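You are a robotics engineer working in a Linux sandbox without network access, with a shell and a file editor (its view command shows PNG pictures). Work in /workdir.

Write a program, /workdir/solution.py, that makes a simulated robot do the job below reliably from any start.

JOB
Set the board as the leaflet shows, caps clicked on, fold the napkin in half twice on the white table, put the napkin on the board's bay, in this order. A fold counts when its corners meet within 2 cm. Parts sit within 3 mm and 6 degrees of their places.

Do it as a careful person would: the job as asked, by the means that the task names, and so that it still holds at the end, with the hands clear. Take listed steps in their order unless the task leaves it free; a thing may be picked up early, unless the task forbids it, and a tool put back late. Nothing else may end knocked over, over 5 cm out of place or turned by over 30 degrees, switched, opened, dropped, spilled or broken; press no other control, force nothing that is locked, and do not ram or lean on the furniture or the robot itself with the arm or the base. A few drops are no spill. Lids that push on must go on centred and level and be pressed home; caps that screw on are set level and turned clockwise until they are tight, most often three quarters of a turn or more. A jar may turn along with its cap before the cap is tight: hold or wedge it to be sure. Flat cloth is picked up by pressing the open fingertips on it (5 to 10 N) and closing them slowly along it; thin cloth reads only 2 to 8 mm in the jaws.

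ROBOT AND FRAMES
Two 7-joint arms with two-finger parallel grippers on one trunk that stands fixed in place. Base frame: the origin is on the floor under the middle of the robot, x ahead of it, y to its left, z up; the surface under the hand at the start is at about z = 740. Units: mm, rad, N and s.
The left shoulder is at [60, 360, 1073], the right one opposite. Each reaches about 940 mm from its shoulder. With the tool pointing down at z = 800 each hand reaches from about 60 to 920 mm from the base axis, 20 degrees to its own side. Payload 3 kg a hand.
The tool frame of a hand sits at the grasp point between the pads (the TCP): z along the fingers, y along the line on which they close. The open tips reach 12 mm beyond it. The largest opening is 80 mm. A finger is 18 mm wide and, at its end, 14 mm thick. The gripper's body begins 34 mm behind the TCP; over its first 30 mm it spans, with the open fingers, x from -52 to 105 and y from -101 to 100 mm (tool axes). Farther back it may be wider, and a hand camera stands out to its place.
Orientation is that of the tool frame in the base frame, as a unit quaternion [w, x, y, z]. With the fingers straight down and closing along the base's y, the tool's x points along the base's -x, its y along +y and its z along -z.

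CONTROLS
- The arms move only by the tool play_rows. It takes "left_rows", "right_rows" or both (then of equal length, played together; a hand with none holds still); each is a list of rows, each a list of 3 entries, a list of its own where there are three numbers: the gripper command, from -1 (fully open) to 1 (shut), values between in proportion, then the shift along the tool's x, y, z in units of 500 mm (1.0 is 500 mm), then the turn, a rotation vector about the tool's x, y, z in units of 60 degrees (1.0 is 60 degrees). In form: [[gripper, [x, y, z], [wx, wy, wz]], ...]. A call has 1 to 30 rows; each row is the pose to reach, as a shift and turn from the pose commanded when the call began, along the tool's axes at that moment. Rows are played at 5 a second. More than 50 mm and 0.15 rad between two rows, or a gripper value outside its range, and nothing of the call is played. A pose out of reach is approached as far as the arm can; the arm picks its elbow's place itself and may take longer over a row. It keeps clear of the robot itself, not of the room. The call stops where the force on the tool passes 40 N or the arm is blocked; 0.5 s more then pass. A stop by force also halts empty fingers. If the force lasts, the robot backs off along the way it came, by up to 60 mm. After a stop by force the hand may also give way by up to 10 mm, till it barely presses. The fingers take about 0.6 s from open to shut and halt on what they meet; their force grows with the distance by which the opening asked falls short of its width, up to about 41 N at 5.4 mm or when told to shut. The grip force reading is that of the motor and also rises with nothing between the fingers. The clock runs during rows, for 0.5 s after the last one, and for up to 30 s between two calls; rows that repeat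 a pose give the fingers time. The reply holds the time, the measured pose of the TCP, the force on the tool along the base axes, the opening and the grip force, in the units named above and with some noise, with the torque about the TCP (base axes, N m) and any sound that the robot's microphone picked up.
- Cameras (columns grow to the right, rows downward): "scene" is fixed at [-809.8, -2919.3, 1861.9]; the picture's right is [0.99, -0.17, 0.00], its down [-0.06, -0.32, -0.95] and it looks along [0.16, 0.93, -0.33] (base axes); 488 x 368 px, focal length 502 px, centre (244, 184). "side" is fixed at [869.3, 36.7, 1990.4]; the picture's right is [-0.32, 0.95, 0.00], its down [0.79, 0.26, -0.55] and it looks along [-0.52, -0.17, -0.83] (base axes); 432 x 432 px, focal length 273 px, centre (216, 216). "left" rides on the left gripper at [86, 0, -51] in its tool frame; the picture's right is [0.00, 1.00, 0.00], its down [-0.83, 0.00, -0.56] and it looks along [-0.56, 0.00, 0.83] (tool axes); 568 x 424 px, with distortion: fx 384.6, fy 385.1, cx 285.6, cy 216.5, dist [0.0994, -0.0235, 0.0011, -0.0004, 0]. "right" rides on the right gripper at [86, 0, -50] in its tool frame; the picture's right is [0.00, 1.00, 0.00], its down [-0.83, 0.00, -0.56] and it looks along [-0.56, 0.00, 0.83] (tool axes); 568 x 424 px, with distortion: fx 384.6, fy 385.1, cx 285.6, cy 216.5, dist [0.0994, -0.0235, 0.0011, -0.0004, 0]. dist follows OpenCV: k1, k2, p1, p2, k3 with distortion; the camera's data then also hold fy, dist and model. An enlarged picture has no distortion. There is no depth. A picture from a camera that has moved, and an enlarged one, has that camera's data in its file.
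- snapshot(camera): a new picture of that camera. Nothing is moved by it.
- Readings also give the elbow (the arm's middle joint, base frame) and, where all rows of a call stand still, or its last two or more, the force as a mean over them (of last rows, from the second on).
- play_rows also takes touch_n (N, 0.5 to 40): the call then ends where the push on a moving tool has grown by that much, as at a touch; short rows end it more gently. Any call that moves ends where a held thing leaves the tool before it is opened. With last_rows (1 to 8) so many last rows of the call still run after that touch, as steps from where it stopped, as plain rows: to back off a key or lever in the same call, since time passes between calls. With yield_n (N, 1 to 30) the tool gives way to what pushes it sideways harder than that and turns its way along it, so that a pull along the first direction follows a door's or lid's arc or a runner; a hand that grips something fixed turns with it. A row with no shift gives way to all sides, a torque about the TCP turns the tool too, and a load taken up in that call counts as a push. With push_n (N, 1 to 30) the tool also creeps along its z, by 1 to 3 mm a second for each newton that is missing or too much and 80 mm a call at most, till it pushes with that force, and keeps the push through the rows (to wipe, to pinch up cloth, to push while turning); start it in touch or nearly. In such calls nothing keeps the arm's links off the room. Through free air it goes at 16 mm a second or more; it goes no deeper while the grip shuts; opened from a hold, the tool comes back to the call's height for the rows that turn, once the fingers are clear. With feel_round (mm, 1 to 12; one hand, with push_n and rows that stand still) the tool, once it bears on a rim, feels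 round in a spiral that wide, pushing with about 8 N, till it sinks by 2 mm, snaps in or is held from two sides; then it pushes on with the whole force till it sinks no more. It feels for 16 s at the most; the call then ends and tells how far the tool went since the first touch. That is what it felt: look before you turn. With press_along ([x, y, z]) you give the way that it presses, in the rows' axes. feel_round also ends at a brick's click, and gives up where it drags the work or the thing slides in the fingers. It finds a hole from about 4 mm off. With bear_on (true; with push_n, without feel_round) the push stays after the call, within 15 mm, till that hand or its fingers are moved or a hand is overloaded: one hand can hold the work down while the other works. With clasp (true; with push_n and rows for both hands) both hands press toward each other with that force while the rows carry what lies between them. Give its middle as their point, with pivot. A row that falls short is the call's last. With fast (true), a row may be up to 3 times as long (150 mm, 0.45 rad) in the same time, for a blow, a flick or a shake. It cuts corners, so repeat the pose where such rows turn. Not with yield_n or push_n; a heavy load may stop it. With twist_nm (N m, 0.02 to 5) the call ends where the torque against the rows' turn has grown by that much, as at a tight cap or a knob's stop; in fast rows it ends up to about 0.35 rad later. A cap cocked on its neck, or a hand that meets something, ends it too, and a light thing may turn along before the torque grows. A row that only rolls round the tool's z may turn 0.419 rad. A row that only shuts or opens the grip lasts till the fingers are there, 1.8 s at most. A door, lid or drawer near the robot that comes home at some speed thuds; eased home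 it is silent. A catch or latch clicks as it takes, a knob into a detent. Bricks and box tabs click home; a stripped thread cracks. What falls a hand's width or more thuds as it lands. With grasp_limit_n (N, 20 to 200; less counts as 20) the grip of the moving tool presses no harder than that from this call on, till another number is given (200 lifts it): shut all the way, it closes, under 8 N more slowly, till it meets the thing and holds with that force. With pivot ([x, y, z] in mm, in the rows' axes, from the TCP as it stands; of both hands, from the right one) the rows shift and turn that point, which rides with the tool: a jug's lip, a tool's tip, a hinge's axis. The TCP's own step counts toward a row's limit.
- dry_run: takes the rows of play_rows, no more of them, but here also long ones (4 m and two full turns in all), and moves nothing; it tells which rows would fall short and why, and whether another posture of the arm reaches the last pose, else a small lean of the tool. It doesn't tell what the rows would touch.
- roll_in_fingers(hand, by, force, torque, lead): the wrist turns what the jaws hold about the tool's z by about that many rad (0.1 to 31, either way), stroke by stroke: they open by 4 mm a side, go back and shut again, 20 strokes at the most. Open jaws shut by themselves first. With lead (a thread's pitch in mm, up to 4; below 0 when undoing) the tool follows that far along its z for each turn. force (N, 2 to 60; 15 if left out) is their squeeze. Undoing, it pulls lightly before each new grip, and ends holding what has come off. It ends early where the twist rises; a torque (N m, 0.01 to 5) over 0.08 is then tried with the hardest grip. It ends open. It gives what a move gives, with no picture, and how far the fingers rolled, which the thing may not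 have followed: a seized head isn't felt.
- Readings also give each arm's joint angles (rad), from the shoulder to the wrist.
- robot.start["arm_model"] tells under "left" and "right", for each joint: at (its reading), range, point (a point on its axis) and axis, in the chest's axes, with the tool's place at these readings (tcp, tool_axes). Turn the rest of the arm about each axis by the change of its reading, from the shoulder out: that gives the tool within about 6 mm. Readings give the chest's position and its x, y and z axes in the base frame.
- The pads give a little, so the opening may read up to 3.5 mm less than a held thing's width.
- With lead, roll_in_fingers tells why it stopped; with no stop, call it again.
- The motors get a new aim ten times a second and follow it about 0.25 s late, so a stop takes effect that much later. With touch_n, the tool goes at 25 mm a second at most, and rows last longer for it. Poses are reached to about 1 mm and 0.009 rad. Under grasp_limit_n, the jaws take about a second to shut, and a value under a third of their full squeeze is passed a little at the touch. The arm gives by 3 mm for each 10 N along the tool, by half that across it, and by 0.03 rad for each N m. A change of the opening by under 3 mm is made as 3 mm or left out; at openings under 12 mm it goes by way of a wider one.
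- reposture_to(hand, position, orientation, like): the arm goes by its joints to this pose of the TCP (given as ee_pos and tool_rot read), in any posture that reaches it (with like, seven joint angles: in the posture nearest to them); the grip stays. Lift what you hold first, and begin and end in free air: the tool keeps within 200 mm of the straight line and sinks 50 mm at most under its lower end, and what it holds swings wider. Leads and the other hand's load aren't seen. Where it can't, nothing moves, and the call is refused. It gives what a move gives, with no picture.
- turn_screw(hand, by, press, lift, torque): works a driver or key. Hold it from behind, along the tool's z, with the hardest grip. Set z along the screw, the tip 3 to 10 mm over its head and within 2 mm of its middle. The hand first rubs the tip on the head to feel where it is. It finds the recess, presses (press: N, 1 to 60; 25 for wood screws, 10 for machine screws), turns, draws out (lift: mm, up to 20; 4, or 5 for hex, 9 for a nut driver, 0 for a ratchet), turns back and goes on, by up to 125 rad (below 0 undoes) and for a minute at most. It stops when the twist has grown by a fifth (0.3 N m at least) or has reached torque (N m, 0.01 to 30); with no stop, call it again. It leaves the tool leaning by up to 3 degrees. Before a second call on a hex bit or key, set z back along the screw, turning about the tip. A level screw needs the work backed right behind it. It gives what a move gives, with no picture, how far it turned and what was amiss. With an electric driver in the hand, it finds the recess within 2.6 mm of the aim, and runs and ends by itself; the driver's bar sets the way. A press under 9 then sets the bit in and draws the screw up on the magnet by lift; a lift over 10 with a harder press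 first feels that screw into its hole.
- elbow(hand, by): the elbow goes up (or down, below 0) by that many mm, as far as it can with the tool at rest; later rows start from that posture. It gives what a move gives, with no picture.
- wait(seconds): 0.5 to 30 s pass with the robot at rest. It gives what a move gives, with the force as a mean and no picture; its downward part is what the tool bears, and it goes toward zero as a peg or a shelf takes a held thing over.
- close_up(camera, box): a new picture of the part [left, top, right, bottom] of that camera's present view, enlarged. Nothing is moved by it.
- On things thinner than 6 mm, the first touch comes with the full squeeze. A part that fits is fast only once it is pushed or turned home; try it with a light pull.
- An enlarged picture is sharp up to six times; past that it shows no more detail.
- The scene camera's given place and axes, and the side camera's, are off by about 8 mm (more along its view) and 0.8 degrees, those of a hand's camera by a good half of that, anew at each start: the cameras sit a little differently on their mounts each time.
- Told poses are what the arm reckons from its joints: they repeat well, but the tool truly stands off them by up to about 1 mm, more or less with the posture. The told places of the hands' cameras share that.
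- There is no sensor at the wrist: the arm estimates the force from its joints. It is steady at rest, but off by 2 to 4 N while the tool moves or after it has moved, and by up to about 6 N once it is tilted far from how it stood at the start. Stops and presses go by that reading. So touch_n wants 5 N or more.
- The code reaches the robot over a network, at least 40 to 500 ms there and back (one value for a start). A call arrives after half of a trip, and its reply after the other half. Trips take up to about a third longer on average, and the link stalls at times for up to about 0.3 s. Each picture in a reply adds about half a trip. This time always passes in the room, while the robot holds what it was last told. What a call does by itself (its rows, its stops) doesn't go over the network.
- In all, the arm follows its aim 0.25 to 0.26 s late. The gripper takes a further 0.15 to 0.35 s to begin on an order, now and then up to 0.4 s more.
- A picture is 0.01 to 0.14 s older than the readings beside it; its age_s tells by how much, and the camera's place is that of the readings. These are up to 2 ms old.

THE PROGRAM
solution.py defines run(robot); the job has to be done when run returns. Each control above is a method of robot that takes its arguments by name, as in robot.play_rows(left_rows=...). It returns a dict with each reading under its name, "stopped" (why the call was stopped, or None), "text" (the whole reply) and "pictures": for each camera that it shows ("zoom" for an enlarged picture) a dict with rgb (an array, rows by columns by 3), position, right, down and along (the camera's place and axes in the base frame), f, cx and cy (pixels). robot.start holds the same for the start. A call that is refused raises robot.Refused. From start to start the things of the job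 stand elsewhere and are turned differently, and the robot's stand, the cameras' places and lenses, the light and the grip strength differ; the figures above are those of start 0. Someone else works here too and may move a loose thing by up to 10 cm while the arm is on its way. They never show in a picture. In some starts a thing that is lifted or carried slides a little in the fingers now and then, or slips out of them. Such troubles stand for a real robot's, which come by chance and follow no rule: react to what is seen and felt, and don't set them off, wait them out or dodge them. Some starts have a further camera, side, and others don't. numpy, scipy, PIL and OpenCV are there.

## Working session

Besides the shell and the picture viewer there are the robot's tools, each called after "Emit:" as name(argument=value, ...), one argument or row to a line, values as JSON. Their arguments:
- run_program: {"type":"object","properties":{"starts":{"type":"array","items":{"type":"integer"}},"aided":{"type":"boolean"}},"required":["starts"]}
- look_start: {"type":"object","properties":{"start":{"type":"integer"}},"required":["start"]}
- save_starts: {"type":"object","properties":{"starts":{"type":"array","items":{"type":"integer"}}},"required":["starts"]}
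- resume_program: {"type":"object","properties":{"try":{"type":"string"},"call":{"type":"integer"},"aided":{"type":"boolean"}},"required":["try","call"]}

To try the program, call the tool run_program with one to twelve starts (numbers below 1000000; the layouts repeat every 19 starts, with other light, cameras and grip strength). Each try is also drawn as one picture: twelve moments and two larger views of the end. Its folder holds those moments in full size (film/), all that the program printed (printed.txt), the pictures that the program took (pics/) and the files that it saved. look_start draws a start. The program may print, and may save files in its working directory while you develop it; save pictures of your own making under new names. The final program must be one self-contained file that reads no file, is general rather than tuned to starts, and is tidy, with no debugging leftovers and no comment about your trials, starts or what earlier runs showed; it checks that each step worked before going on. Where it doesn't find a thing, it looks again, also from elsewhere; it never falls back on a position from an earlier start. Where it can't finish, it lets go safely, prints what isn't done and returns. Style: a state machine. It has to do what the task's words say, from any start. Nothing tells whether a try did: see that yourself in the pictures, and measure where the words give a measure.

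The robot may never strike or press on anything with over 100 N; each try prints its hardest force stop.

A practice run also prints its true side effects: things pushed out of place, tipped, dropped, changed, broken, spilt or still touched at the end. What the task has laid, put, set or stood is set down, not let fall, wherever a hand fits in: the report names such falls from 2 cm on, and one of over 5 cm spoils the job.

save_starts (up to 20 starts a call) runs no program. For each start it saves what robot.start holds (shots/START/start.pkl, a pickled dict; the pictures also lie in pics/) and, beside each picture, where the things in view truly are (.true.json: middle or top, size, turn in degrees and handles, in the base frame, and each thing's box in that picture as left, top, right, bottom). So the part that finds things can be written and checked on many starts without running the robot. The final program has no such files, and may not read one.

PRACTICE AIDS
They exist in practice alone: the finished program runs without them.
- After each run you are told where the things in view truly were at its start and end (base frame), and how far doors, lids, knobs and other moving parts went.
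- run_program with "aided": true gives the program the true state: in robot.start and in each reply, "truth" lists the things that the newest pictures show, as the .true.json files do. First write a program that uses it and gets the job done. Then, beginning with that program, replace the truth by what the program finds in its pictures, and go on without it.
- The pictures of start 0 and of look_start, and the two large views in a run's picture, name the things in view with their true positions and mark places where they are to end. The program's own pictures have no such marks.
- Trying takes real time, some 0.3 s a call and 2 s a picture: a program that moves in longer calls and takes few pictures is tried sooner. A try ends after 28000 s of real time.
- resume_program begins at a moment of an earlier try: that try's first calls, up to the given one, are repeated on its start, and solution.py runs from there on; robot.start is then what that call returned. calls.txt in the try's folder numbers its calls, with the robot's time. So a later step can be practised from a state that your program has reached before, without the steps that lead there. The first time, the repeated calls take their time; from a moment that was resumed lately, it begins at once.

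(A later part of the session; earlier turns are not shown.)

```bash
cd /workdir; cat src/60_cloth.py src/70_work.py src/80_folding.py src/90_job.py
```

```text
# ---------------------------------------------------------------- the napkin

NAPKIN = 261.0
HANG = 103.5                # how far the napkin hangs below fingers that hold its middle
TIPS_DOWN = TABLE + 13      # height of the grasp point with the fingertips on flat cloth


@dataclass
class Outline:
    """The napkin's border as seen from above, and the least oblong round it."""
    border: np.ndarray
    middle: np.ndarray
    angle: float
    size: np.ndarray
    area: float = 0.0
    whole: bool = False

    def point(self, x, y, z=TABLE):
        """A point given in the oblong's axes."""
        return vec(*self.middle[:2], z) + turn("z", self.angle) @ vec(x, y, 0)

    def corner(self, direction):
        """The corner that points in a direction, counted from the oblong's x axis."""
        outward = level(self.angle + direction)
        depth = self.border @ outward[:2]
        return vec(*self.border[depth > depth.max() - 1].mean(0), TABLE) + 1.5 * outward

    def fits(self, size, tolerance):
        return bool((abs(self.size - size) < tolerance).all() and self.area > 0.8 * self.size.prod())


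def napkin_outline(views, white, near, z, angle):
    """The outline of the red cloth near a point, with the oblong's axes nearest to that angle; or None."""
    xs, ys = near[0] + span(330, 1), near[1] + span(400, 1)
    red, seen = 0.0, 0.0
    for view in views:
        mask, valid = view.flat(colour_mask(view, white, "red"), xs, ys, z)
        red, seen = red + mask * valid, seen + valid
    mask = cv2.morphologyEx(np.uint8(red > 0.55 * seen), cv2.MORPH_OPEN, np.ones((3, 3)))
    mask = cv2.morphologyEx(mask, cv2.MORPH_CLOSE, np.ones((5, 5)))
    borders = cv2.findContours(mask, cv2.RETR_EXTERNAL, cv2.CHAIN_APPROX_NONE)[0]
    cells = max(borders, key=cv2.contourArea, default=None)
    if cells is None or cv2.contourArea(cells) < 3000:
        return None
    rows, columns = cells[:, 0, 1], cells[:, 0, 0]
    whole = bool(cv2.erode(np.uint8(seen > 0), np.ones((7, 7)), borderValue=0)[rows, columns].all())
    border = np.c_[xs[rows], ys[columns]]
    angle += (cv2.minAreaRect(np.float32(border))[2] - angle + 45) % 90 - 45
    axes = turn("z", angle)[:2, :2]
    low, high = (border @ axes).min(0), (border @ axes).max(0)
    return Outline(border, vec(*axes @ (low + high) / 2, TABLE), angle, high - low + 1, cv2.contourArea(cells), whole)


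def lies_as_seen(view, white, outline):
    """Whether a close picture shows the napkin within the outline that was found before."""
    points = outline.middle + grid(span(220, 3), span(220, 3), [3])
    depth = np.array([cv2.pointPolygonTest(np.float32(outline.border[::8]), tuple(p[:2]), True) for p in points])
    pixels = view.project(points)
    telling = view.shows(pixels) & (abs(depth) > 7) & (abs(depth) < 25)
    red = sample(colour_mask(view, white, "red"), pixels[telling]) > 0.5
    return bool(np.sum(red != (depth[telling] > 0)) <= 0.25 * len(red))


# ---------------------------------------------------------------- the workplace

class Workplace:
    """What is known of the table, and the states that find it out. A state returns the next state."""

    def __init__(self, robot):
        self.arms = Arms(robot)
        self.mounts = {hand: np.zeros(7) for hand in HANDS}
        self.whites = {}
        self.board = None
        self.surveyed = False
        self.fixed = []         # what stands about and is no part of the job
        self.places = {}        # where each part is known to be
        self.lost = {}          # where each missing part was last
        self.home = []          # the parts that are in their places
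        self.napkin = None
        self.tries = Counter()

    def obstacles(self, without=None):
        found = [Obstacle(vec(0, 0), TABLE, radius=5000, caution=0.5)] + self.fixed
        if self.board is not None:
            found += board_obstacles(self.board)
        if self.napkin:
            found.append(Obstacle(self.napkin.middle, TABLE + 35, self.napkin.size / 2, self.napkin.angle))
        for name, place in self.places.items():
            if name != without:
                found += part_obstacles(PARTS[name], place)
        return found + [Obstacle(point, BOARD_TOP + PARTS[name].height, radius=130)
                        for name, point in self.lost.items() if name != without]

    def park(self, hand):
        if norm(self.arms.pose(hand)[:2] - PARKED[hand][:2]) > 30:
            self.arms.move(hand, *route(hand, self.arms.pose(hand), PARKED[hand], hand_points(OPEN), self.obstacles(), 0))

    def travel(self, hand, goal):
        """Take the empty hand up as far as need be, across, and down to the goal."""
        self.park(other(hand))
        self.arms.openings[hand] = OPEN
        self.arms.move(hand, *route(hand, self.arms.pose(hand), goal, hand_points(OPEN), self.obstacles(), 0), goal)

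    def view(self, hand, box=None):
        return View(self.arms.picture(hand, box), self.mounts[hand])

    def look_from(self, hand, pose):
        self.travel(hand, pose)
        self.arms.settle(hand)
        return self.view(hand)

    def look(self, hand, point, height, yaw=0.0):
        """A picture of a point of the table from that height, as steeply as the arm can reach."""
        poses = []
        for tilt in range(-25, 26, 5):
            eye = vec(*point[:2], TABLE + height) - height * np.tan(np.radians(CAMERA_SLANT + tilt - 4)) * level(yaw)
            poses.append(pose_of(eye - axes_of(pose_of(eye, yaw, tilt)) @ CAMERA, yaw, tilt))
        return self.look_from(hand, min(poses, key=lambda pose: strain(hand, pose, 30) + pose[4] / 100))

    def find_board(self):
        arms = self.arms
        for hand in HANDS:
            arms.move(hand, at_height(arms.pose(hand), max(arms.pose(hand)[2], 1060)))
        arms.follow({hand: [at_height(PARKED[hand], 1080)] for hand in HANDS})
        pictures = []
        for points in ([(450, -150), (690, -100)], [(450, 200), (690, 200)], [(450, -450), (690, -450)]):
            pictures += [self.look(nearer_hand(point), point, 440).picture for point in points]
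            views = [View(picture, np.zeros(7)) for picture in pictures]
            rough, score = search_board(views)
            if score > 0.35 and fit_board(views[-2:], rough, np.zeros(7))[2] > 0.5:
                self.board = rough
                return self.calibrate
        raise Failed("the board is not to be seen")

    def calibrate(self):
        """Find how each hand's camera sits, from pictures of the board taken from all round."""
        for hand, side in (("left", 1), ("right", -1)):
            middle = on_board(self.board, -30, 40 * side, TABLE + 190)
            views = [self.look(hand, on_board(self.board, -60, 30 * side), 380)]
            for angle in (-130, -40, 50):
                views.append(self.look_from(hand, pose_of(middle, arm_heading(hand, middle) + side * angle)))
            views.append(self.look(hand, on_board(self.board, 70, 0), 290))
            board, mount, share = fit_board(views, self.board, np.zeros(7))
            if share < 0.55:
                raise Failed(f"the {hand} camera does not agree with the board")
            self.board, self.mounts[hand] = board, mount
            self.whites[hand] = table_colour(views, board)
        return self.survey

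    def search_area(self):
        return self.board[0] + np.arange(-230, 400, 1.5), self.board[1] + np.arange(-300, 640, 1.5)

    def survey(self):
        """Find the loose parts and what else stands on the table."""
        hands, views = [], []
        for name in self.home:
            self.places[name] = self.seat_of(PARTS[name])
        rounds = [[("right", -70, -120), ("right", 160, -120), ("right", 190, 60),
                   ("left", 180, 220), ("left", 160, 440), ("left", -70, 320)],
                  [("left", 60, 330), ("left", 280, 330), ("left", -100, 500), ("left", 250, 560),
                   ("right", 40, -220), ("right", 280, -200), ("right", -160, -220)]]
        for stops, height in zip(rounds, (420, 370)):
            for hand, x, y in stops:
                hands.append(hand)
                views.append(self.look(hand, on_board(self.board, x, y), height))
            whites = [self.whites[hand] for hand in hands]
            if all([self.spot(part, views, whites) for part in PARTS.values() if part.name not in self.home]):
                break
        xs, ys = self.search_area()
        foot, spare = leaflet_foot(views, self.board), 12
        if foot is None:
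            farthest = [p.foot[0] + 45 for p in self.places.values() if abs(p.foot[1] - self.board[1] - 25) < 200]
            foot, spare = vec(max([self.board[0] + 200, *farthest]), self.board[1] + 55, 0), 55
        bottles = Obstacle(on_board(self.board, 0, -800), TABLE + 108, (600, 490), self.board[2])
        self.fixed = leaflet_obstacles(foot, spare) + leaflet_obstacles(vec(*on_board(self.board, 295, -520)[:2], 0), 5) + [bottles]
        self.fixed += coloured_obstacles(views, whites, "green", xs, ys, TABLE + 35, 3000)
        self.fixed += coloured_obstacles(views, whites, "black", xs[xs > self.board[0] - 190],
                                         ys[ys > self.board[1] + 110], TABLE + 12, 2000)
        self.surveyed = True
        return self.choose

    def spot(self, part, views, whites):
        """Note where a loose part stands, if the pictures show it."""
        found = []
        for view, white in zip(views, whites):
            for score, foot in sightings(view, white, part, *self.search_area()):
                off_board = (abs(in_board_axes(self.board, foot)) > BOARD_HALF + 5).any()
                if score > 0.1 and off_board and not self.taken(view, part, Place(foot, UP)):
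                    found.append((score, foot))
        if found:
            self.places[part.name] = Place(max(found, key=lambda sighting: sighting[0])[1], UP)
        return bool(found)

    def taken(self, view, part, place):
        """Whether what shows at that place is the atomiser's gilt top rather than the cap."""
        if part.name != "cap" or "atomiser" not in self.places:
            return False
        top = self.places["atomiser"].point(68)
        return norm(view.project(place.point(part.height / 2)) - view.project(top)) < 16 * view.scale(top)

    def lose(self, part, near):
        self.places.pop(part.name, None)
        self.lost[part.name] = near


# ---------------------------------------------------------------- folding the napkin

class Folding(Workplace):
    """The states that fold the napkin and bring it to the bay. Each move ends with a look at the napkin."""

    def expect(self, middle, angle, size):
        """Say how the napkin should lie now; its x axis points from the first fold to the open edge."""
        self.napkin = Outline(None, vec(*middle[:2], TABLE), angle, size * vec(1, 1))
        return self.look_at_napkin

    def look_at_napkin(self):
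        """Look from above till all of the napkin has been seen, and go on according to how it lies."""
        if self.napkin is None:
            self.expect(on_board(self.board, -45, 300), self.board[2], NAPKIN)
        near, angle, views = self.napkin.middle, self.napkin.angle, []
        for x, y in [(0, 0)] + [(x, y) for y in (0, 150, -150) for x in (-100, 100)]:
            views.append(self.look("left", near + vec(x, y, 0), 400 if views else 190 + 0.75 * self.napkin.size.max()))
            napkin = napkin_outline(views, self.whites["left"], near, ground(self.board, near) + 3, angle)
            if napkin and napkin.whole:
                break
        else:
            raise Failed("the napkin is not to be seen")
        self.napkin = napkin
        self.note = (napkin.middle[:2], napkin.angle, napkin.size, napkin.area / napkin.size.prod())
        x, y = in_board_axes(self.board, napkin.middle) - BAY_MIDDLE
        if napkin.fits(NAPKIN + 7, 12):
            return self.pinch_middle
        if napkin.fits(vec(NAPKIN / 2 + 2, NAPKIN + 4), 14):
            return self.pinch_end
        if not napkin.fits(NAPKIN / 2 + 3, 20):
            raise Failed("the napkin is not folded true")
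        if np.hypot(x, y) < 40:
            self.home.append("napkin")
            return self.check_board
        if abs(napkin.angle - self.board[2] - 135) > 8 or abs(x) > 15 or not 232 < y < 290:
            return self.turn_napkin
        return self.pinch_corner

    def bear_on(self, poses, opening, force):
        """Set the open fingertips down on the cloth and press, if it still lies as it was seen."""
        arms = self.arms
        arms.openings.update({hand: opening for hand in poses})
        for above, step in ((40, 45), (7, 17)):
            arms.follow({hand: [shifted(pose, above * UP)] for hand, pose in poses.items()}, step=step)
        if not all(lies_as_seen(self.view(hand), self.whites[hand], self.napkin) for hand in poses):
            raise Failed("the napkin is not where it was seen")
        arms.follow({hand: [pose] for hand, pose in poses.items()}, step=3)
        arms.grip(list(poses), *[opening] * 4, push_n=force, grasp_limit_n=200)

    def sweep(self, way, force, last):
        """Close the left hand along the cloth, while the finger ahead keeps it pinned."""
        arms = self.arms
        start, first = arms.pose("left"), arms.openings["left"]
        openings = np.repeat(np.linspace(first, 12, 9)[1:], 2)
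        poses = [shifted(start, way * (first - opening) / 2) for opening in openings]
        arms.play({"left": arms.rows("left", poses, openings)}, push_n=force)
        arms.grip("left", last, last, push_n=force)

    def side_by_side(self, middle, angle, z, apart=232):
        """Poses of both hands on a line across the napkin, closing along the angle, cameras outward."""
        return {hand: pose_of(vec(*middle[:2], z) + side * apart / 2 * level(angle + 90), angle - side * 90)
                for hand, side in zip(HANDS, (-1, 1))}

    def move_both(self, middle, angle, z, step):
        paths = {hand: [pose] for hand, pose in self.side_by_side(middle, angle, z).items()}
        self.arms.follow(paths, step=step, cloth=True)

    def pinch_middle(self):
        """Pinch up the napkin's middle line with both hands."""
        arms, napkin = self.arms, self.napkin
        middle = np.mean([napkin.corner(direction) for direction in (45, 135, 225, 315)], 0)
        middle += self.P["bias"] * level(napkin.angle)
        above = self.side_by_side(middle, napkin.angle, TABLE + 200, 260)
        self.travel("left", above["left"])
        arms.move("right", above["right"])
        self.bear_on(self.side_by_side(middle, napkin.angle, TIPS_DOWN), 54, 10)
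        arms.grip(HANDS, 0, 0, push_n=10)
        self.note = ([arms.width(hand) for hand in HANDS],)
        if not all(1 < arms.width(hand) < 3.5 for hand in HANDS):
            arms.grip(HANDS, 20, 40, 54, 60, push_n=5)
            raise Failed("the fingers did not take one clean pleat")
        self.move_both(middle, napkin.angle, TIPS_DOWN + HANG + 21, 12)
        return self.first_fold

    def first_fold(self):
        """Lay down the napkin that hangs by its middle, drawing the fold towards the robot."""
        angle, end = self.board[2], on_board(self.board, -115, 290)
        self.move_both(end + 1.35 * HANG * level(angle), angle, TIPS_DOWN + HANG + 21, 6)
        self.move_both(end, angle, TIPS_DOWN + 5, 10.5)
        self.arms.grip(HANDS, 30, OPEN, OPEN)
        self.move_both(end, angle, TABLE + 180, 36)
        return self.expect(end + 50 * level(angle), angle, vec(NAPKIN / 2, NAPKIN))

    def pinch_end(self):
        """Take both layers of the folded napkin's left end."""
        left, right = self.napkin.corner(45), self.napkin.corner(-45)
        along = unit(left - right)
        point = left + 63 * np.cross(UP, along) + (5 - 53 / 2) * along
        pose = at_height(pose_of(point, heading(along) - 90, 0, -1.2), TIPS_DOWN)
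        self.travel("left", shifted(pose, 60 * UP))
        self.bear_on({"left": pose}, 53, 8)
        self.sweep(-along, 8, 4)
        self.note = (self.arms.width("left"),)
        if not 4.5 < self.arms.width("left") < 7.8:
            self.undo_sweep(-along, 53)
            raise Failed("the fingers did not take both layers cleanly")
        return self.second_fold

    def undo_sweep(self, way, opening):
        start = self.arms.pose("left")
        openings = np.linspace(12, opening + 8, 10)
        poses = [shifted(start, -way * (width - 12) / 2) for width in openings]
        self.arms.play({"left": self.arms.rows("left", poses, openings)}, push_n=5)
        self.arms.openings["left"] = opening + 8

    def second_fold(self):
        """Carry that end over in an arc, lay it on the other end, and smooth the corners down."""
        arms, napkin = self.arms, self.napkin
        left, right = napkin.corner(45), napkin.corner(-45)
        along, start = unit(left - right), arms.pose("left")
        angle, radius = heading(along) - 90, (start[:3] - (left + right) / 2) @ along
        arc = [pose_of(vec(*start[:2], TIPS_DOWN + 1 + 12 * t) + 0.9 * radius * np.sin(np.pi * t) * UP
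                       - (radius + self.P["over"] / 2) * (1 - np.cos(np.pi * t)) * along, angle)
               for t in np.linspace(0, 1, 25)[1:]]
        self.expect(napkin.point(0, -NAPKIN / 4), angle, NAPKIN / 2)
        arms.move("left", *arc, cloth=True)
        arms.grip("left", 20, 40, 40)
        arms.shift("left", 70 * UP, step=20)
        corner = at_height(pose_of(right + 16 * along + 15 * np.cross(UP, along), angle - 90), TIPS_DOWN + 4)
        arms.openings["left"] = 30
        arms.move("left", shifted(corner, 43 * UP))
        arms.move("left", corner, step=8)
        arms.grip("left", *[30] * 4, push_n=5)
        arms.shift("left", 60 * UP, step=8)
        return self.look_at_napkin

    def turn_napkin(self):
        """Press on the napkin and slide it round till its closed corner, where all layers join, faces the bay."""
        arms, napkin = self.arms, self.napkin
        goal, angle = on_board(self.board, BAY_MIDDLE[0], 250), self.board[2] + 135
        swing = angle - napkin.angle
        pose = pose_of(napkin.point(0, 0, TIPS_DOWN + 4), -swing / 2)
        self.travel("left", shifted(pose, 60 * UP))
        self.bear_on({"left": pose}, 60, 8)
        arms.move("left", pose_of(vec(*goal[:2], arms.pose("left")[2]), swing / 2), step=5, push_n=8)
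        arms.shift("left", 70 * UP, step=20)
        return self.expect(goal, angle, NAPKIN / 2)

    def pinch_corner(self):
        """Take all four layers at the closed corner."""
        napkin = self.napkin
        back = level(napkin.angle - 45)
        depth = napkin.border @ back[:2]
        tip = vec(*napkin.border[abs(depth - depth.min() - 22) < 3].mean(0), TIPS_DOWN + 3) - 22 * back
        inside, opening = self.P["ins"], self.P["ins"] + 14
        pose = pose_of(tip + (inside - opening / 2) * back + self.P["side"] * np.cross(back, UP), napkin.angle - 135)
        self.travel("left", shifted(pose, 60 * UP))
        self.bear_on({"left": pose}, opening, self.P["f"])
        self.sweep(back, self.P["f"], 0)
        self.note = (self.arms.width("left"),)
        if not 2.2 < self.arms.width("left") < self.P["most"]:
            self.undo_sweep(back, opening)
            raise Failed("the fingers did not take the corner cleanly")
        return self.drag_into_bay

    def drag_into_bay(self):
        """Lift that corner over the board's rim and draw the rest after it, so that the layers trail alike."""
        arms, start = self.arms, self.arms.pose("left")
        z, back = self.P["z"], level(self.board[2] + 90)
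        end = pose_of(on_board(self.board, BAY_MIDDLE[0], -60, z), self.board[2])
        arms.move("left", at_height(shifted(start, -8 * back), z), step=8, cloth=True)
        arms.move("left", shifted(end, 25 * back), step=10, cloth=True)
        arms.move("left", at_height(end, BAY_FLOOR + 19), step=6, cloth=True)
        arms.grip("left", 18, 30, 30)
        arms.shift("left", 80 * UP, step=20)
        return self.expect(on_board(self.board, *BAY_MIDDLE), self.napkin.angle, NAPKIN / 2)


# ---------------------------------------------------------------- the job

class Job(Setting, Folding):
    """The state machine."""
    P = dict(bias=0, over=1, ins=44, f=14, z=794, side=0, most=8)

    def run(self):
        state = self.find_board
        while state:
            try:
                state = state()
            except Exception as trouble:
                print(f"{state.__name__}: {trouble}")
                self.tries["trouble"] += 1
                self.tries[str(trouble)] += 1
                self.stuck = self.stuck or self.tries["trouble"] > 20 or self.tries[str(trouble)] > 5
                self.slipped = isinstance(trouble, Dropped)
                state = self.recover if self.tries["trouble"] < 25 else self.report

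    stuck = slipped = False

    def recover(self):
        """After a trouble: get rid of what is held, rise, and take the job up again where it stands."""
        arms = self.arms
        if self.held is not None:
            hand = self.plan.hand
            if not self.slipped and arms.width(hand) > 4:
                return self.put_back
            self.lose(self.part, in_base_axes(self.held, arms.pose(hand)).foot)
            self.held = None
        for hand in HANDS:
            if arms.pose(hand)[2] < TABLE + 170:
                arms.grip(hand, *[min(OPEN, max(arms.openings[hand], arms.width(hand) + 12))] * 2)
                arms.shift(hand, 60 * UP, step=12)
        if self.stuck:
            return self.finish
        if not self.surveyed:
            return self.find_board
        return self.look_at_napkin if self.napkin and "napkin" not in self.home else self.choose

    def finish(self):
        for hand in HANDS:
            self.arms.openings[hand] = OPEN
            self.park(hand)
        return self.report

    def report(self):
        undone = [name for name in [*PARTS, "napkin"] if name not in self.home]
        print(f"Not done: {', '.join(undone)}." if undone else "The board is set and the napkin lies in its bay.")


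def run(robot):
    Job(robot).run()
```

```bash
cd /workdir; cat src/75_setting.py
```

```text
# ---------------------------------------------------------------- setting the board

RETRY_OFFSETS = [(0, 0), (0, 0), (-1.3, 0), (1.3, 0), (0, 1.3), (0, -1.3)]     # ahead of the hand, and to its left


@dataclass
class Plan:
    """How one hand takes a part and where it sets it down."""
    hand: str
    pick: np.ndarray
    put: np.ndarray
    goal: Place
    final: bool
    cost: float


def tilt_for(held, axis, yaw):
    """The tilt of the hand at which what it holds has that axis."""
    return (np.degrees(np.arctan2(-held.axis[0], -held.axis[2]) - np.arctan2(axis @ level(yaw), axis[2])) + 180) % 360 - 180


def tips_depth(tilt):
    """How far the fingertips reach below the grasp point."""
    return 12 * np.cos(np.radians(tilt)) + 9 * abs(np.sin(np.radians(tilt)))


def in_tool_axes(place, pose):
    return Place((place.foot - pose[:3]) @ axes_of(pose), place.axis @ axes_of(pose))


def in_base_axes(held, pose):
    return Place(pose[:3] + axes_of(pose) @ held.foot, axes_of(pose) @ held.axis)


def pose_for(held, goal, yaw):
    """The pose of the hand that brings what it holds to the goal."""
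    pose = pose_of(goal.foot, yaw, tilt_for(held, goal.axis, yaw))
    return shifted(pose, -axes_of(pose) @ held.foot)


class Setting(Workplace):
    """The states that put the parts in their places."""

    def __init__(self, robot):
        super().__init__(robot)
        self.part = None
        self.plan = None
        self.origin = None      # where the part was taken from
        self.held = None        # the place of the part in the tool's axes
        self.doubtful = {"stopper", "cap"}      # parts of which it is not sure which way up they are

    def search(self):
        """Look closely for a missing part, standing or lying: first where it was last, then all over."""
        part = self.part
        spots = [on_board(self.board, x, y) for x in (150, -80) for y in (-170, 40, 250, 460)]
        if part.name in self.lost:
            last = self.lost[part.name]
            spots = [last] + sorted(spots, key=lambda spot: norm(spot[:2] - last[:2]))
        for near in spots:
            hand = nearer_hand(near)
            views = [self.look(hand, near, 330, arm_heading(hand, near) + angle) for angle in (-35, 35)]
            for score, place in scan(views, self.whites[hand], part, self.board, near, 140):
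                others = [p.point(PARTS[name].height / 2) for name, p in self.places.items() if name != part.host]
                free = all(norm(place.point(part.height / 2) - middle) > 20 for middle in others)
                if score > 0.27 and free and not any(self.taken(view, part, place) for view in views):
                    self.note = (score, place.point(part.height / 2), place.axis)
                    self.places[part.name] = place
                    self.lost.pop(part.name, None)
                    self.doubtful.add(part.name)
                    return self.choose
        raise Failed(f"the {part.name} is nowhere to be seen")

    def examine(self):
        """Look at a part closely from two sides, to tell whether it stands, lies or is upside down."""
        part = self.part
        middle = self.places[part.name].point(part.height / 2)
        options = []
        for hand in HANDS:
            poses = [pose_of(middle + (90 + part.height) * UP - 45 * level(yaw), yaw, tilt)
                     for yaw in free_yaws(hand, middle)[::2] for tilt in (0, 15)]
            poses = self.ranked(hand, poses, OPEN, self.obstacles(), apart=65)
            options.append((sum(cost - 100 for cost, _ in poses), hand, [pose for _, pose in poses]))
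        _, hand, poses = min(options, key=lambda option: option[0])
        self.doubtful.discard(part.name)
        if poses:
            views = [self.look_from(hand, pose) for pose in poses]
            found = scan(views, self.whites[hand], part, self.board, middle, 12 + part.height / 2)
            self.note = tuple(x for score, place in found[:3] for x in (score, place.point(part.height / 2), place.axis))
            if not found or found[0][0] < 0.27:
                self.lose(part, middle)
                raise Failed(f"the {part.name} is not where it was seen")
            self.places[part.name] = found[0][1]
        return self.choose

    def seat_of(self, part):
        """Where the part belongs."""
        if not part.host:
            return Place(on_board(self.board, *RECESSES[part.name][:2], part.seat_z), UP)
        foot = self.places[part.host].foot
        if part.name == "carafe":
            foot = (foot + self.seat_of(PARTS[part.host]).foot) / 2
        return Place(vec(*foot[:2], part.seat_z), UP)

    def pick_pose(self, yaw, tilt):
        """The pose in which the fingers hold the part where it is; they close across a leaning one."""
        part, place = self.part, self.places[self.part.name]
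        if abs(place.axis[2]) < 0.99:
            yaw += (heading(place.axis) - yaw + 90) % 180 - 90
        point = place.point(part.grip_height if place.axis[2] > -0.9 else part.height / 3)
        return pose_of(vec(*point[:2], max(point[2], ground(self.board, point) + tips_depth(tilt) + 2.5)), yaw, tilt)

    def ranked(self, hand, poses, opening, obstacles, apart=50):
        """Of poses to come straight down to, the best few that differ, with their costs."""
        if not poses:
            return []
        gaps = clearance(carried(hand_points(opening), poses), obstacles)
        costs = np.maximum(0, 16 - gaps) ** 2 / 6
        for i, pose in enumerate(poses):
            costs[i] += abs(pose[3] - arm_heading(hand, pose)) / 15
            costs[i] += max(strain(hand, shifted(pose, z * UP), 30) for z in (0, 100)) / 3
        best = []
        for i in np.argsort(costs):
            if gaps[i] > 2.5 and strain(hand, poses[i], 0) == 0 and all(abs(poses[i][3] - p[3]) > apart for _, p in best):
                best.append((costs[i], poses[i]))
        return best[:2]

    def goals(self):
        """Where the part may be put, as (point, lean of its axis, cost, whether that is its place).

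        A part that has to be turned over need not be brought quite upright: its weight does the rest.
        """
        part, place = self.part, self.places[self.part.name]
        bay = on_board(self.board, *BAY_MIDDLE, BAY_FLOOR)
        here = place.point(part.height / 2)
        here = vec(*here[:2], ground(self.board, here))
        goals = [(self.seat_of(part).foot, 0, 0, True)]
        if place.upright:
            return goals + [(bay, 0, 22, False)] * bool(norm(here - bay) > 40)
        for point, cost in ((here, 20), (bay, 25)):
            goals += [(point, lean, cost + abs(lean), False) for lean in part.steady * span(1, 0.25)]
        lying = [(bay, 90)] + [(here, 80)] * (max(part.slants) > 10)
        return goals + [(point, sign * lean, cost + lean - 90, False)
                        for point, cost in lying for sign in (-1, 1) for lean in (90, 100, 105, 110)]

    def put_pose(self, held, point, lean, yaw):
        """The pose that holds the part on a point with that lean; a lying part may have to drop a little."""
        rest = self.part.resting(turn("z", yaw) @ turn("y", lean) @ UP)
        pose = pose_for(held, Place(point + rest.foot, rest.axis), yaw)
        return at_height(pose, max(pose[2], point[2] + tips_depth(pose[4]) + 4)) if abs(lean) >= 90 else pose

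    def plans(self, hand):
        part, place = self.part, self.places[self.part.name]
        width = 2 * part.radius_at(part.grip_height)
        obstacles = self.obstacles(without=part.name)
        for tilt in (0, 7, 14, 21, -10, -20, -30) if place.upright else range(-60, 31, 5):
            yaws = free_yaws(hand, place.foot)
            picks = [self.pick_pose(yaw, tilt) for yaw in (yaws if abs(place.axis[2]) >= 0.99 else yaws[::9])]
            picks = [pick for pick in picks if yaws[0] <= pick[3] <= yaws[-1]]
            for pick_cost, pick in self.ranked(hand, picks, min(OPEN, width + 16), obstacles):
                held = in_tool_axes(place, pick)
                for point, lean, extra, final in self.goals():
                    slant = self.put_pose(held, point, lean, 0)[4]
                    if not (-40 < slant < 28 if final else -62 < slant < 36):
                        continue
                    yaws = free_yaws(hand, point)[::1 if place.upright else 3]
                    puts = [self.put_pose(held, point, lean, yaw) for yaw in yaws]
                    for cost, put in self.ranked(hand, puts, width + 10, obstacles):
                        cost += pick_cost + extra + (0.3 if final or place.upright else 0.05) * abs(slant)
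                        yield Plan(hand, pick, put, in_base_axes(held, put), final, cost)

    def choose(self):
        """Take the next part of the leaflet and plan which hand moves it, and how."""
        waiting = [part for part in PARTS.values() if part.name not in self.home]
        if not waiting:
            return self.check_board
        missing = [part for part in waiting if part.name not in self.places]
        self.part = (missing or waiting)[0]
        if missing:
            return self.search
        if self.part.name in self.doubtful:
            return self.examine
        self.tries[self.part.name] += 1
        if self.tries[self.part.name] > 12:
            return self.finish
        plans = sorted((plan for hand in HANDS for plan in self.plans(hand)), key=lambda plan: plan.cost)
        for plan in plans[:25]:
            self.park(other(plan.hand))
            over_pick, over_put = shifted(plan.pick, 80 * UP), shifted(plan.put, (self.part.depth + 30) * UP)
            if self.arms.can_follow(plan.hand, [over_pick, plan.pick, over_pick, over_put, plan.put]):
                self.plan = plan
                return self.approach
        return self.fetch

    def fetch(self):
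        """Take an awkwardly placed part any way round, and put it down in the bay, where there is room."""
        part, arms = self.part, self.arms
        place = self.places[part.name]
        middle = place.point(part.height / 2)
        floor = float(ground(self.board, middle))
        point = vec(*middle[:2], max(middle[2], floor + 15.5))
        bay = on_board(self.board, *BAY_MIDDLE, BAY_FLOOR + point[2] - floor)
        obstacles, options = self.obstacles(without=part.name), []
        for hand in HANDS:
            for yaw in free_yaws(hand, point)[::2]:
                along = abs(place.axis @ level(yaw + 90))
                opening = part.height * along + 2 * part.radius * np.sqrt(1 - along ** 2) + 9
                picks = [pose_of(point, yaw, tilt) for tilt in (0, 12, 24, -12, -24) if opening < OPEN]
                for cost, pick in self.ranked(hand, picks, opening, obstacles):
                    puts = [pose_of(bay, angle, pick[4]) for angle in free_yaws(hand, bay)[::6]]
                    options += [(cost + more + opening / 2, hand, pick, put, opening)
                                for more, put in self.ranked(hand, puts, OPEN, obstacles)[:1]]
        if not options:
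            raise Failed(f"no hand gets at the {part.name}")
        _, hand, pick, put, opening = min(options, key=lambda option: option[0])
        self.travel(hand, shifted(pick, (part.height + 20) * UP))
        arms.grip(hand, opening, opening)
        self.lose(part, middle)
        if arms.move(hand, pick, step=5, touch_n=8):
            raise Failed(f"the {part.name} is not between the fingers")
        arms.grip(hand, 0, 0, grasp_limit_n=28)
        if arms.width(hand) < 4:
            raise Failed(f"the fingers missed the {part.name}")
        self.plan, self.origin = Plan(hand, pick, put, Place(bay, UP), False, 0), None
        self.held = in_tool_axes(place, pick)
        arms.move(hand, *route(hand, pick, shifted(put, 20 * UP), self.bulk(), obstacles, 0.8), step=15)
        arms.move(hand, shifted(put, -2 * UP), step=3, touch_n=6)
        self.let_go(hand, 60)
        self.lose(part, bay)
        return self.choose

    def refresh(self, part, view, reach):
        """Measure a part's place again; returns whether it is still about there."""
        place = self.places[part.name]
        if abs(place.axis[2]) > 0.99:
            foot, score = fit_place(view, part, place.foot, place.axis, reach)
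            axis = place.axis
        else:
            foot, axis, score = fit_pose([view], part, place.foot, place.axis, np.diag([reach, reach, 1]) / 3,
                                         [6 * UP], place.point(part.height / 2))
        self.note = (foot - place.foot, score)
        if score > part.least_match:
            self.places[part.name] = Place(foot, axis)
        return score > part.least_match

    def approach(self):
        """Hover over the part and see whether it is still there."""
        part, hand = self.part, self.plan.hand
        place = self.places[part.name]
        top = max(place.foot[2], place.point(part.height)[2])
        hover = at_height(self.plan.pick, max(top + 70, self.plan.pick[2] + 85))
        view = self.look_from(hand, pose_of(hover[:3], hover[3], max(hover[4], 0)))
        if not self.refresh(part, view, 9.0):
            self.lose(part, place.foot)
            raise Failed(f"the {part.name} is not where it was seen")
        place = self.places[part.name]
        if part.name == "cap" and wrong_way_round(view, part, place):
            self.places[part.name] = Place(place.point(part.height), -place.axis)
            return self.choose
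        self.travel(hand, hover)
        return self.grasp

    def grasp(self):
        part, hand, arms = self.part, self.plan.hand, self.arms
        width = 2 * part.radius_at(part.grip_height)
        pick = self.pick_pose(*self.plan.pick[3:5])
        arms.openings[hand] = min(OPEN, width + 16)
        arms.move(hand, shifted(pick, 42 * UP), shifted(pick, 42 * UP), step=25)
        place = self.places[part.name]
        there = self.refresh(part, self.view(hand), 3.0)
        pick = self.pick_pose(*pick[3:5])
        if not there or arms.move(hand, pick, step=5, touch_n=8):
            self.lose(part, place.foot)
            raise Failed(f"the {part.name} is not under the fingers")
        arms.grip(hand, 0, 0, grasp_limit_n=28)
        self.origin = self.places.pop(part.name)
        held = in_tool_axes(self.origin, arms.pose(hand))
        self.held = Place(held.foot * vec(1, 0, 1), unit(held.axis * vec(1, 0, 1)))
        if abs(arms.width(hand) + 1.5 - width) > 5:
            raise Dropped(f"the fingers missed the {part.name}")
        self.tries["seat"] = 0
        return self.carry

    def depth(self):
        return self.part.depth if self.plan.final else 0.0

    def over_goal(self, height):
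        goal = self.seat_of(self.part) if self.plan.final else self.plan.goal
        return shifted(pose_for(self.held, goal, self.plan.put[3]), height * UP)

    def move_held(self, *poses, **options):
        hand = self.plan.hand
        touched = self.arms.move(hand, *poses, **options)
        if self.arms.width(hand) < 2 * self.part.radius_at(self.part.grip_height) - 8:
            raise Dropped("it slipped out of the fingers")
        return touched

    def bulk(self):
        """Points on the hand and on the part that it holds, in the tool's axes."""
        ends = [self.held.point(height) + circle(self.held.axis, self.part.radius) for height in (0, self.part.height)]
        return np.concatenate([hand_points(self.arms.width(self.plan.hand)), *ends])

    def carry(self):
        """Carry the part low and gently, so that little can happen to it."""
        hand = self.plan.hand
        way = route(hand, self.arms.pose(hand), self.over_goal(self.depth() + 22), self.bulk(), self.obstacles(), 0.8)
        self.move_held(way[0], step=8)
        self.move_held(*way[1:], way[-1], step=20)
        return self.align

    def align(self):
        """Over the seat: measure it, and how the part lies in the fingers, in one picture."""
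        part, hand = self.part, self.plan.hand
        self.arms.settle(hand)
        view, now = self.view(hand), self.arms.pose(hand)
        board, _, share = fit_board([view], self.board, reaches=(4, 2, 1))
        if share < 0.4 and self.plan.final and not part.host:
            board, _, share = fit_board([view], self.board)
            if share < 0.3:
                self.surveyed = False
                raise Failed("the board is not where it was")
        self.note = (board - self.board, share)
        if share > 0.4 and self.plan.final:
            self.board = board
        if part.host and self.plan.final:
            note = self.note
            self.refresh(PARTS[part.host], view, 3.0)
            self.note = note + self.note
        place = in_base_axes(self.held, now)
        side = axes_of(now)[:, 1]
        ahead = np.cross(side, UP)
        firm = fit_pose([view], part, place.foot, place.axis, [0.25 * ahead, 0.8 * side, 0.3 * UP],
                        [0.15 * side, 0.6 * ahead], now[:3])
        slid = fit_pose([view], part, place.foot, place.axis, [2 * ahead, 0.8 * side, 5 * UP],
                        [4 * side, 0.6 * ahead], now[:3])
        foot, axis, _ = slid if slid[2] > firm[2] + (0.0 if self.tries["seat"] else 0.1) else firm
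        self.note += ('firm', (firm[0] - place.foot) @ np.c_[ahead, side, UP], firm[2], 'slid', (slid[0] - place.foot) @ np.c_[ahead, side, UP], np.degrees((slid[1] - place.axis) @ ahead), slid[2])
        self.held = in_tool_axes(Place(foot, axis), now)
        return self.set_down

    def aim(self, height, offset):
        """Come down in short steps to a height over the goal, evening out the arm's errors; tells of a touch."""
        hand = self.plan.hand
        for above, gain in ((12, 1.0), (6, 0.6), (0, 0.5), (0, 0.5), (0, 0.5)):
            now, goal = self.arms.pose(hand), shifted(self.over_goal(height + above), offset)
            miss = in_base_axes(self.held, goal).foot - in_base_axes(self.held, now).foot
            if norm(miss[:2]) < 0.4 and abs(miss[2]) < 1.5:
                break
            target = goal if gain == 1 else shifted(now, miss * vec(gain, gain, 1))
            if self.move_held(target, target, step=10, touch_n=7):
                return True
        return False

    def set_down(self):
        """Lower the part till it touches; if it has not sunk into its seat, lift it and aim again."""
        part, hand, arms = self.part, self.plan.hand, self.arms
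        tries, depth = self.tries["seat"], self.depth()
        offset = turn("z", self.plan.put[3]) @ vec(*RETRY_OFFSETS[tries], 0)
        clicks = arms.clicks
        touched = self.aim(depth + 3, offset)
        if depth > 25 and not touched:
            touched = self.aim(4, offset)
        if not touched:
            now = arms.pose(hand)
            self.move_held(at_height(now, self.over_goal(-3)[2]), step=2, touch_n=5.5)
        short = arms.pose(hand)[2] - self.over_goal(0)[2]
        self.note = (arms.pose(hand) - self.over_goal(0))[:3]
        self.tries["clicked"] = arms.clicks - clicks
        if short < 4 or not self.plan.final:
            return self.release
        self.tries["seat"] += 1
        self.move_held(at_height(arms.pose(hand), self.over_goal(depth + 22)[2]), step=6)
        if self.tries["seat"] < len(RETRY_OFFSETS):
            return self.align
        raise Failed(f"the {part.name} does not go into its place")

    def let_go(self, hand, rise):
        self.arms.grip(hand, *[min(OPEN, self.arms.width(hand) + 12)] * 2)
        self.held = None
        self.arms.shift(hand, rise * UP, step=10)

    def release(self):
        part, hand = self.part, self.plan.hand
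        place = self.places[part.name] = self.seat_of(part) if self.plan.final else self.plan.goal
        self.let_go(hand, 42)
        if place.axis[2] > 0.999:
            return self.inspect
        self.doubtful.add(part.name)
        return self.choose

    def inspect(self):
        """See that the part has stayed where it was put."""
        part, hand = self.part, self.plan.hand
        meant = self.places[part.name]
        self.arms.openings[hand] = OPEN
        self.arms.shift(hand, 35 * UP)
        self.arms.settle(hand)
        if not self.refresh(part, self.view(hand), 6.0):
            self.lose(part, meant.foot)
            raise Failed(f"the {part.name} did not stay where it was put")
        miss = norm(self.places[part.name].foot - meant.foot)
        if not self.plan.final or miss > (1.5 if part.name == "carafe" and self.tries[part.name] < 3 else 2.8):
            return self.choose
        if part.click_force and not self.tries["clicked"]:
            return self.press
        self.home.append(part.name)
        return self.choose

    def press(self):
        """Press the stopper or the cap with the shut fingers till it clicks."""
        part, arms = self.part, self.arms
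        tips = self.places[part.name].point(part.height + 12.5)
        options = [(cost + 5 * (hand != self.plan.hand), hand, pose) for hand in HANDS for cost, pose in self.ranked(
            hand, [pose_of(tips, yaw) for yaw in free_yaws(hand, tips)], 0, self.obstacles(without=part.name))]
        if not options:
            raise Failed(f"no hand can press the {part.name}")
        _, hand, pose = min(options, key=lambda option: option[0])
        self.plan.hand, clicks = hand, arms.clicks
        self.travel(hand, shifted(pose, 45 * UP))
        arms.grip(hand, 0, 0)
        arms.move(hand, shifted(pose, 8 * UP), step=10)
        arms.move(hand, shifted(pose, -2 * UP), step=2, touch_n=5.5)
        for force in (part.click_force, part.click_force + 4, 34):
            arms.grip(hand, *[0] * 10, push_n=force)
            if arms.clicks > clicks:
                break
        arms.shift(hand, (0.55 * force + 30) * UP, step=8)
        if arms.clicks == clicks:
            raise Failed(f"the {part.name} did not click")
        self.tries["clicked"] = 1
        return self.inspect

    def check_board(self):
        """See from above that all parts still stand in their places."""
        middle = on_board(self.board, 95, 0)
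        views = [self.look("right", middle, 340, arm_heading("right", middle) + angle) for angle in (-20, 20)]
        hosts = [part.host for part in PARTS.values() if part.click_force]
        self.note = ()
        for part in PARTS.values():
            seat = self.places[part.name].foot
            fits = [fit_place(view, part, seat, reach=5.0) for view in views]
            self.note += (part.name, [[norm(foot - seat), score] for foot, score in fits])
            if part.name not in hosts and not any(norm(foot - seat) < 3.5 and score > 0.2 for foot, score in fits):
                self.home.remove(part.name)
                self.lose(part, seat)
                raise Failed(f"the {part.name} has left its place")
        return self.finish if "napkin" in self.home else self.look_at_napkin

    def put_back(self):
        """Get rid of a part that the fingers still hold: where it came from, or else straight down."""
        plan, arms = self.plan, self.arms
        if self.origin and plan.goal is not self.origin:
            self.plan = Plan(plan.hand, plan.pick, plan.pick, self.origin, False, 0)
            return self.carry
        self.origin = None
        arms.move(plan.hand, at_height(arms.pose(plan.hand), TABLE + 14), step=5, touch_n=6)
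        self.lose(self.part, in_base_axes(self.held, arms.pose(plan.hand)).foot)
        self.let_go(plan.hand, 60)
        return self.choose
```

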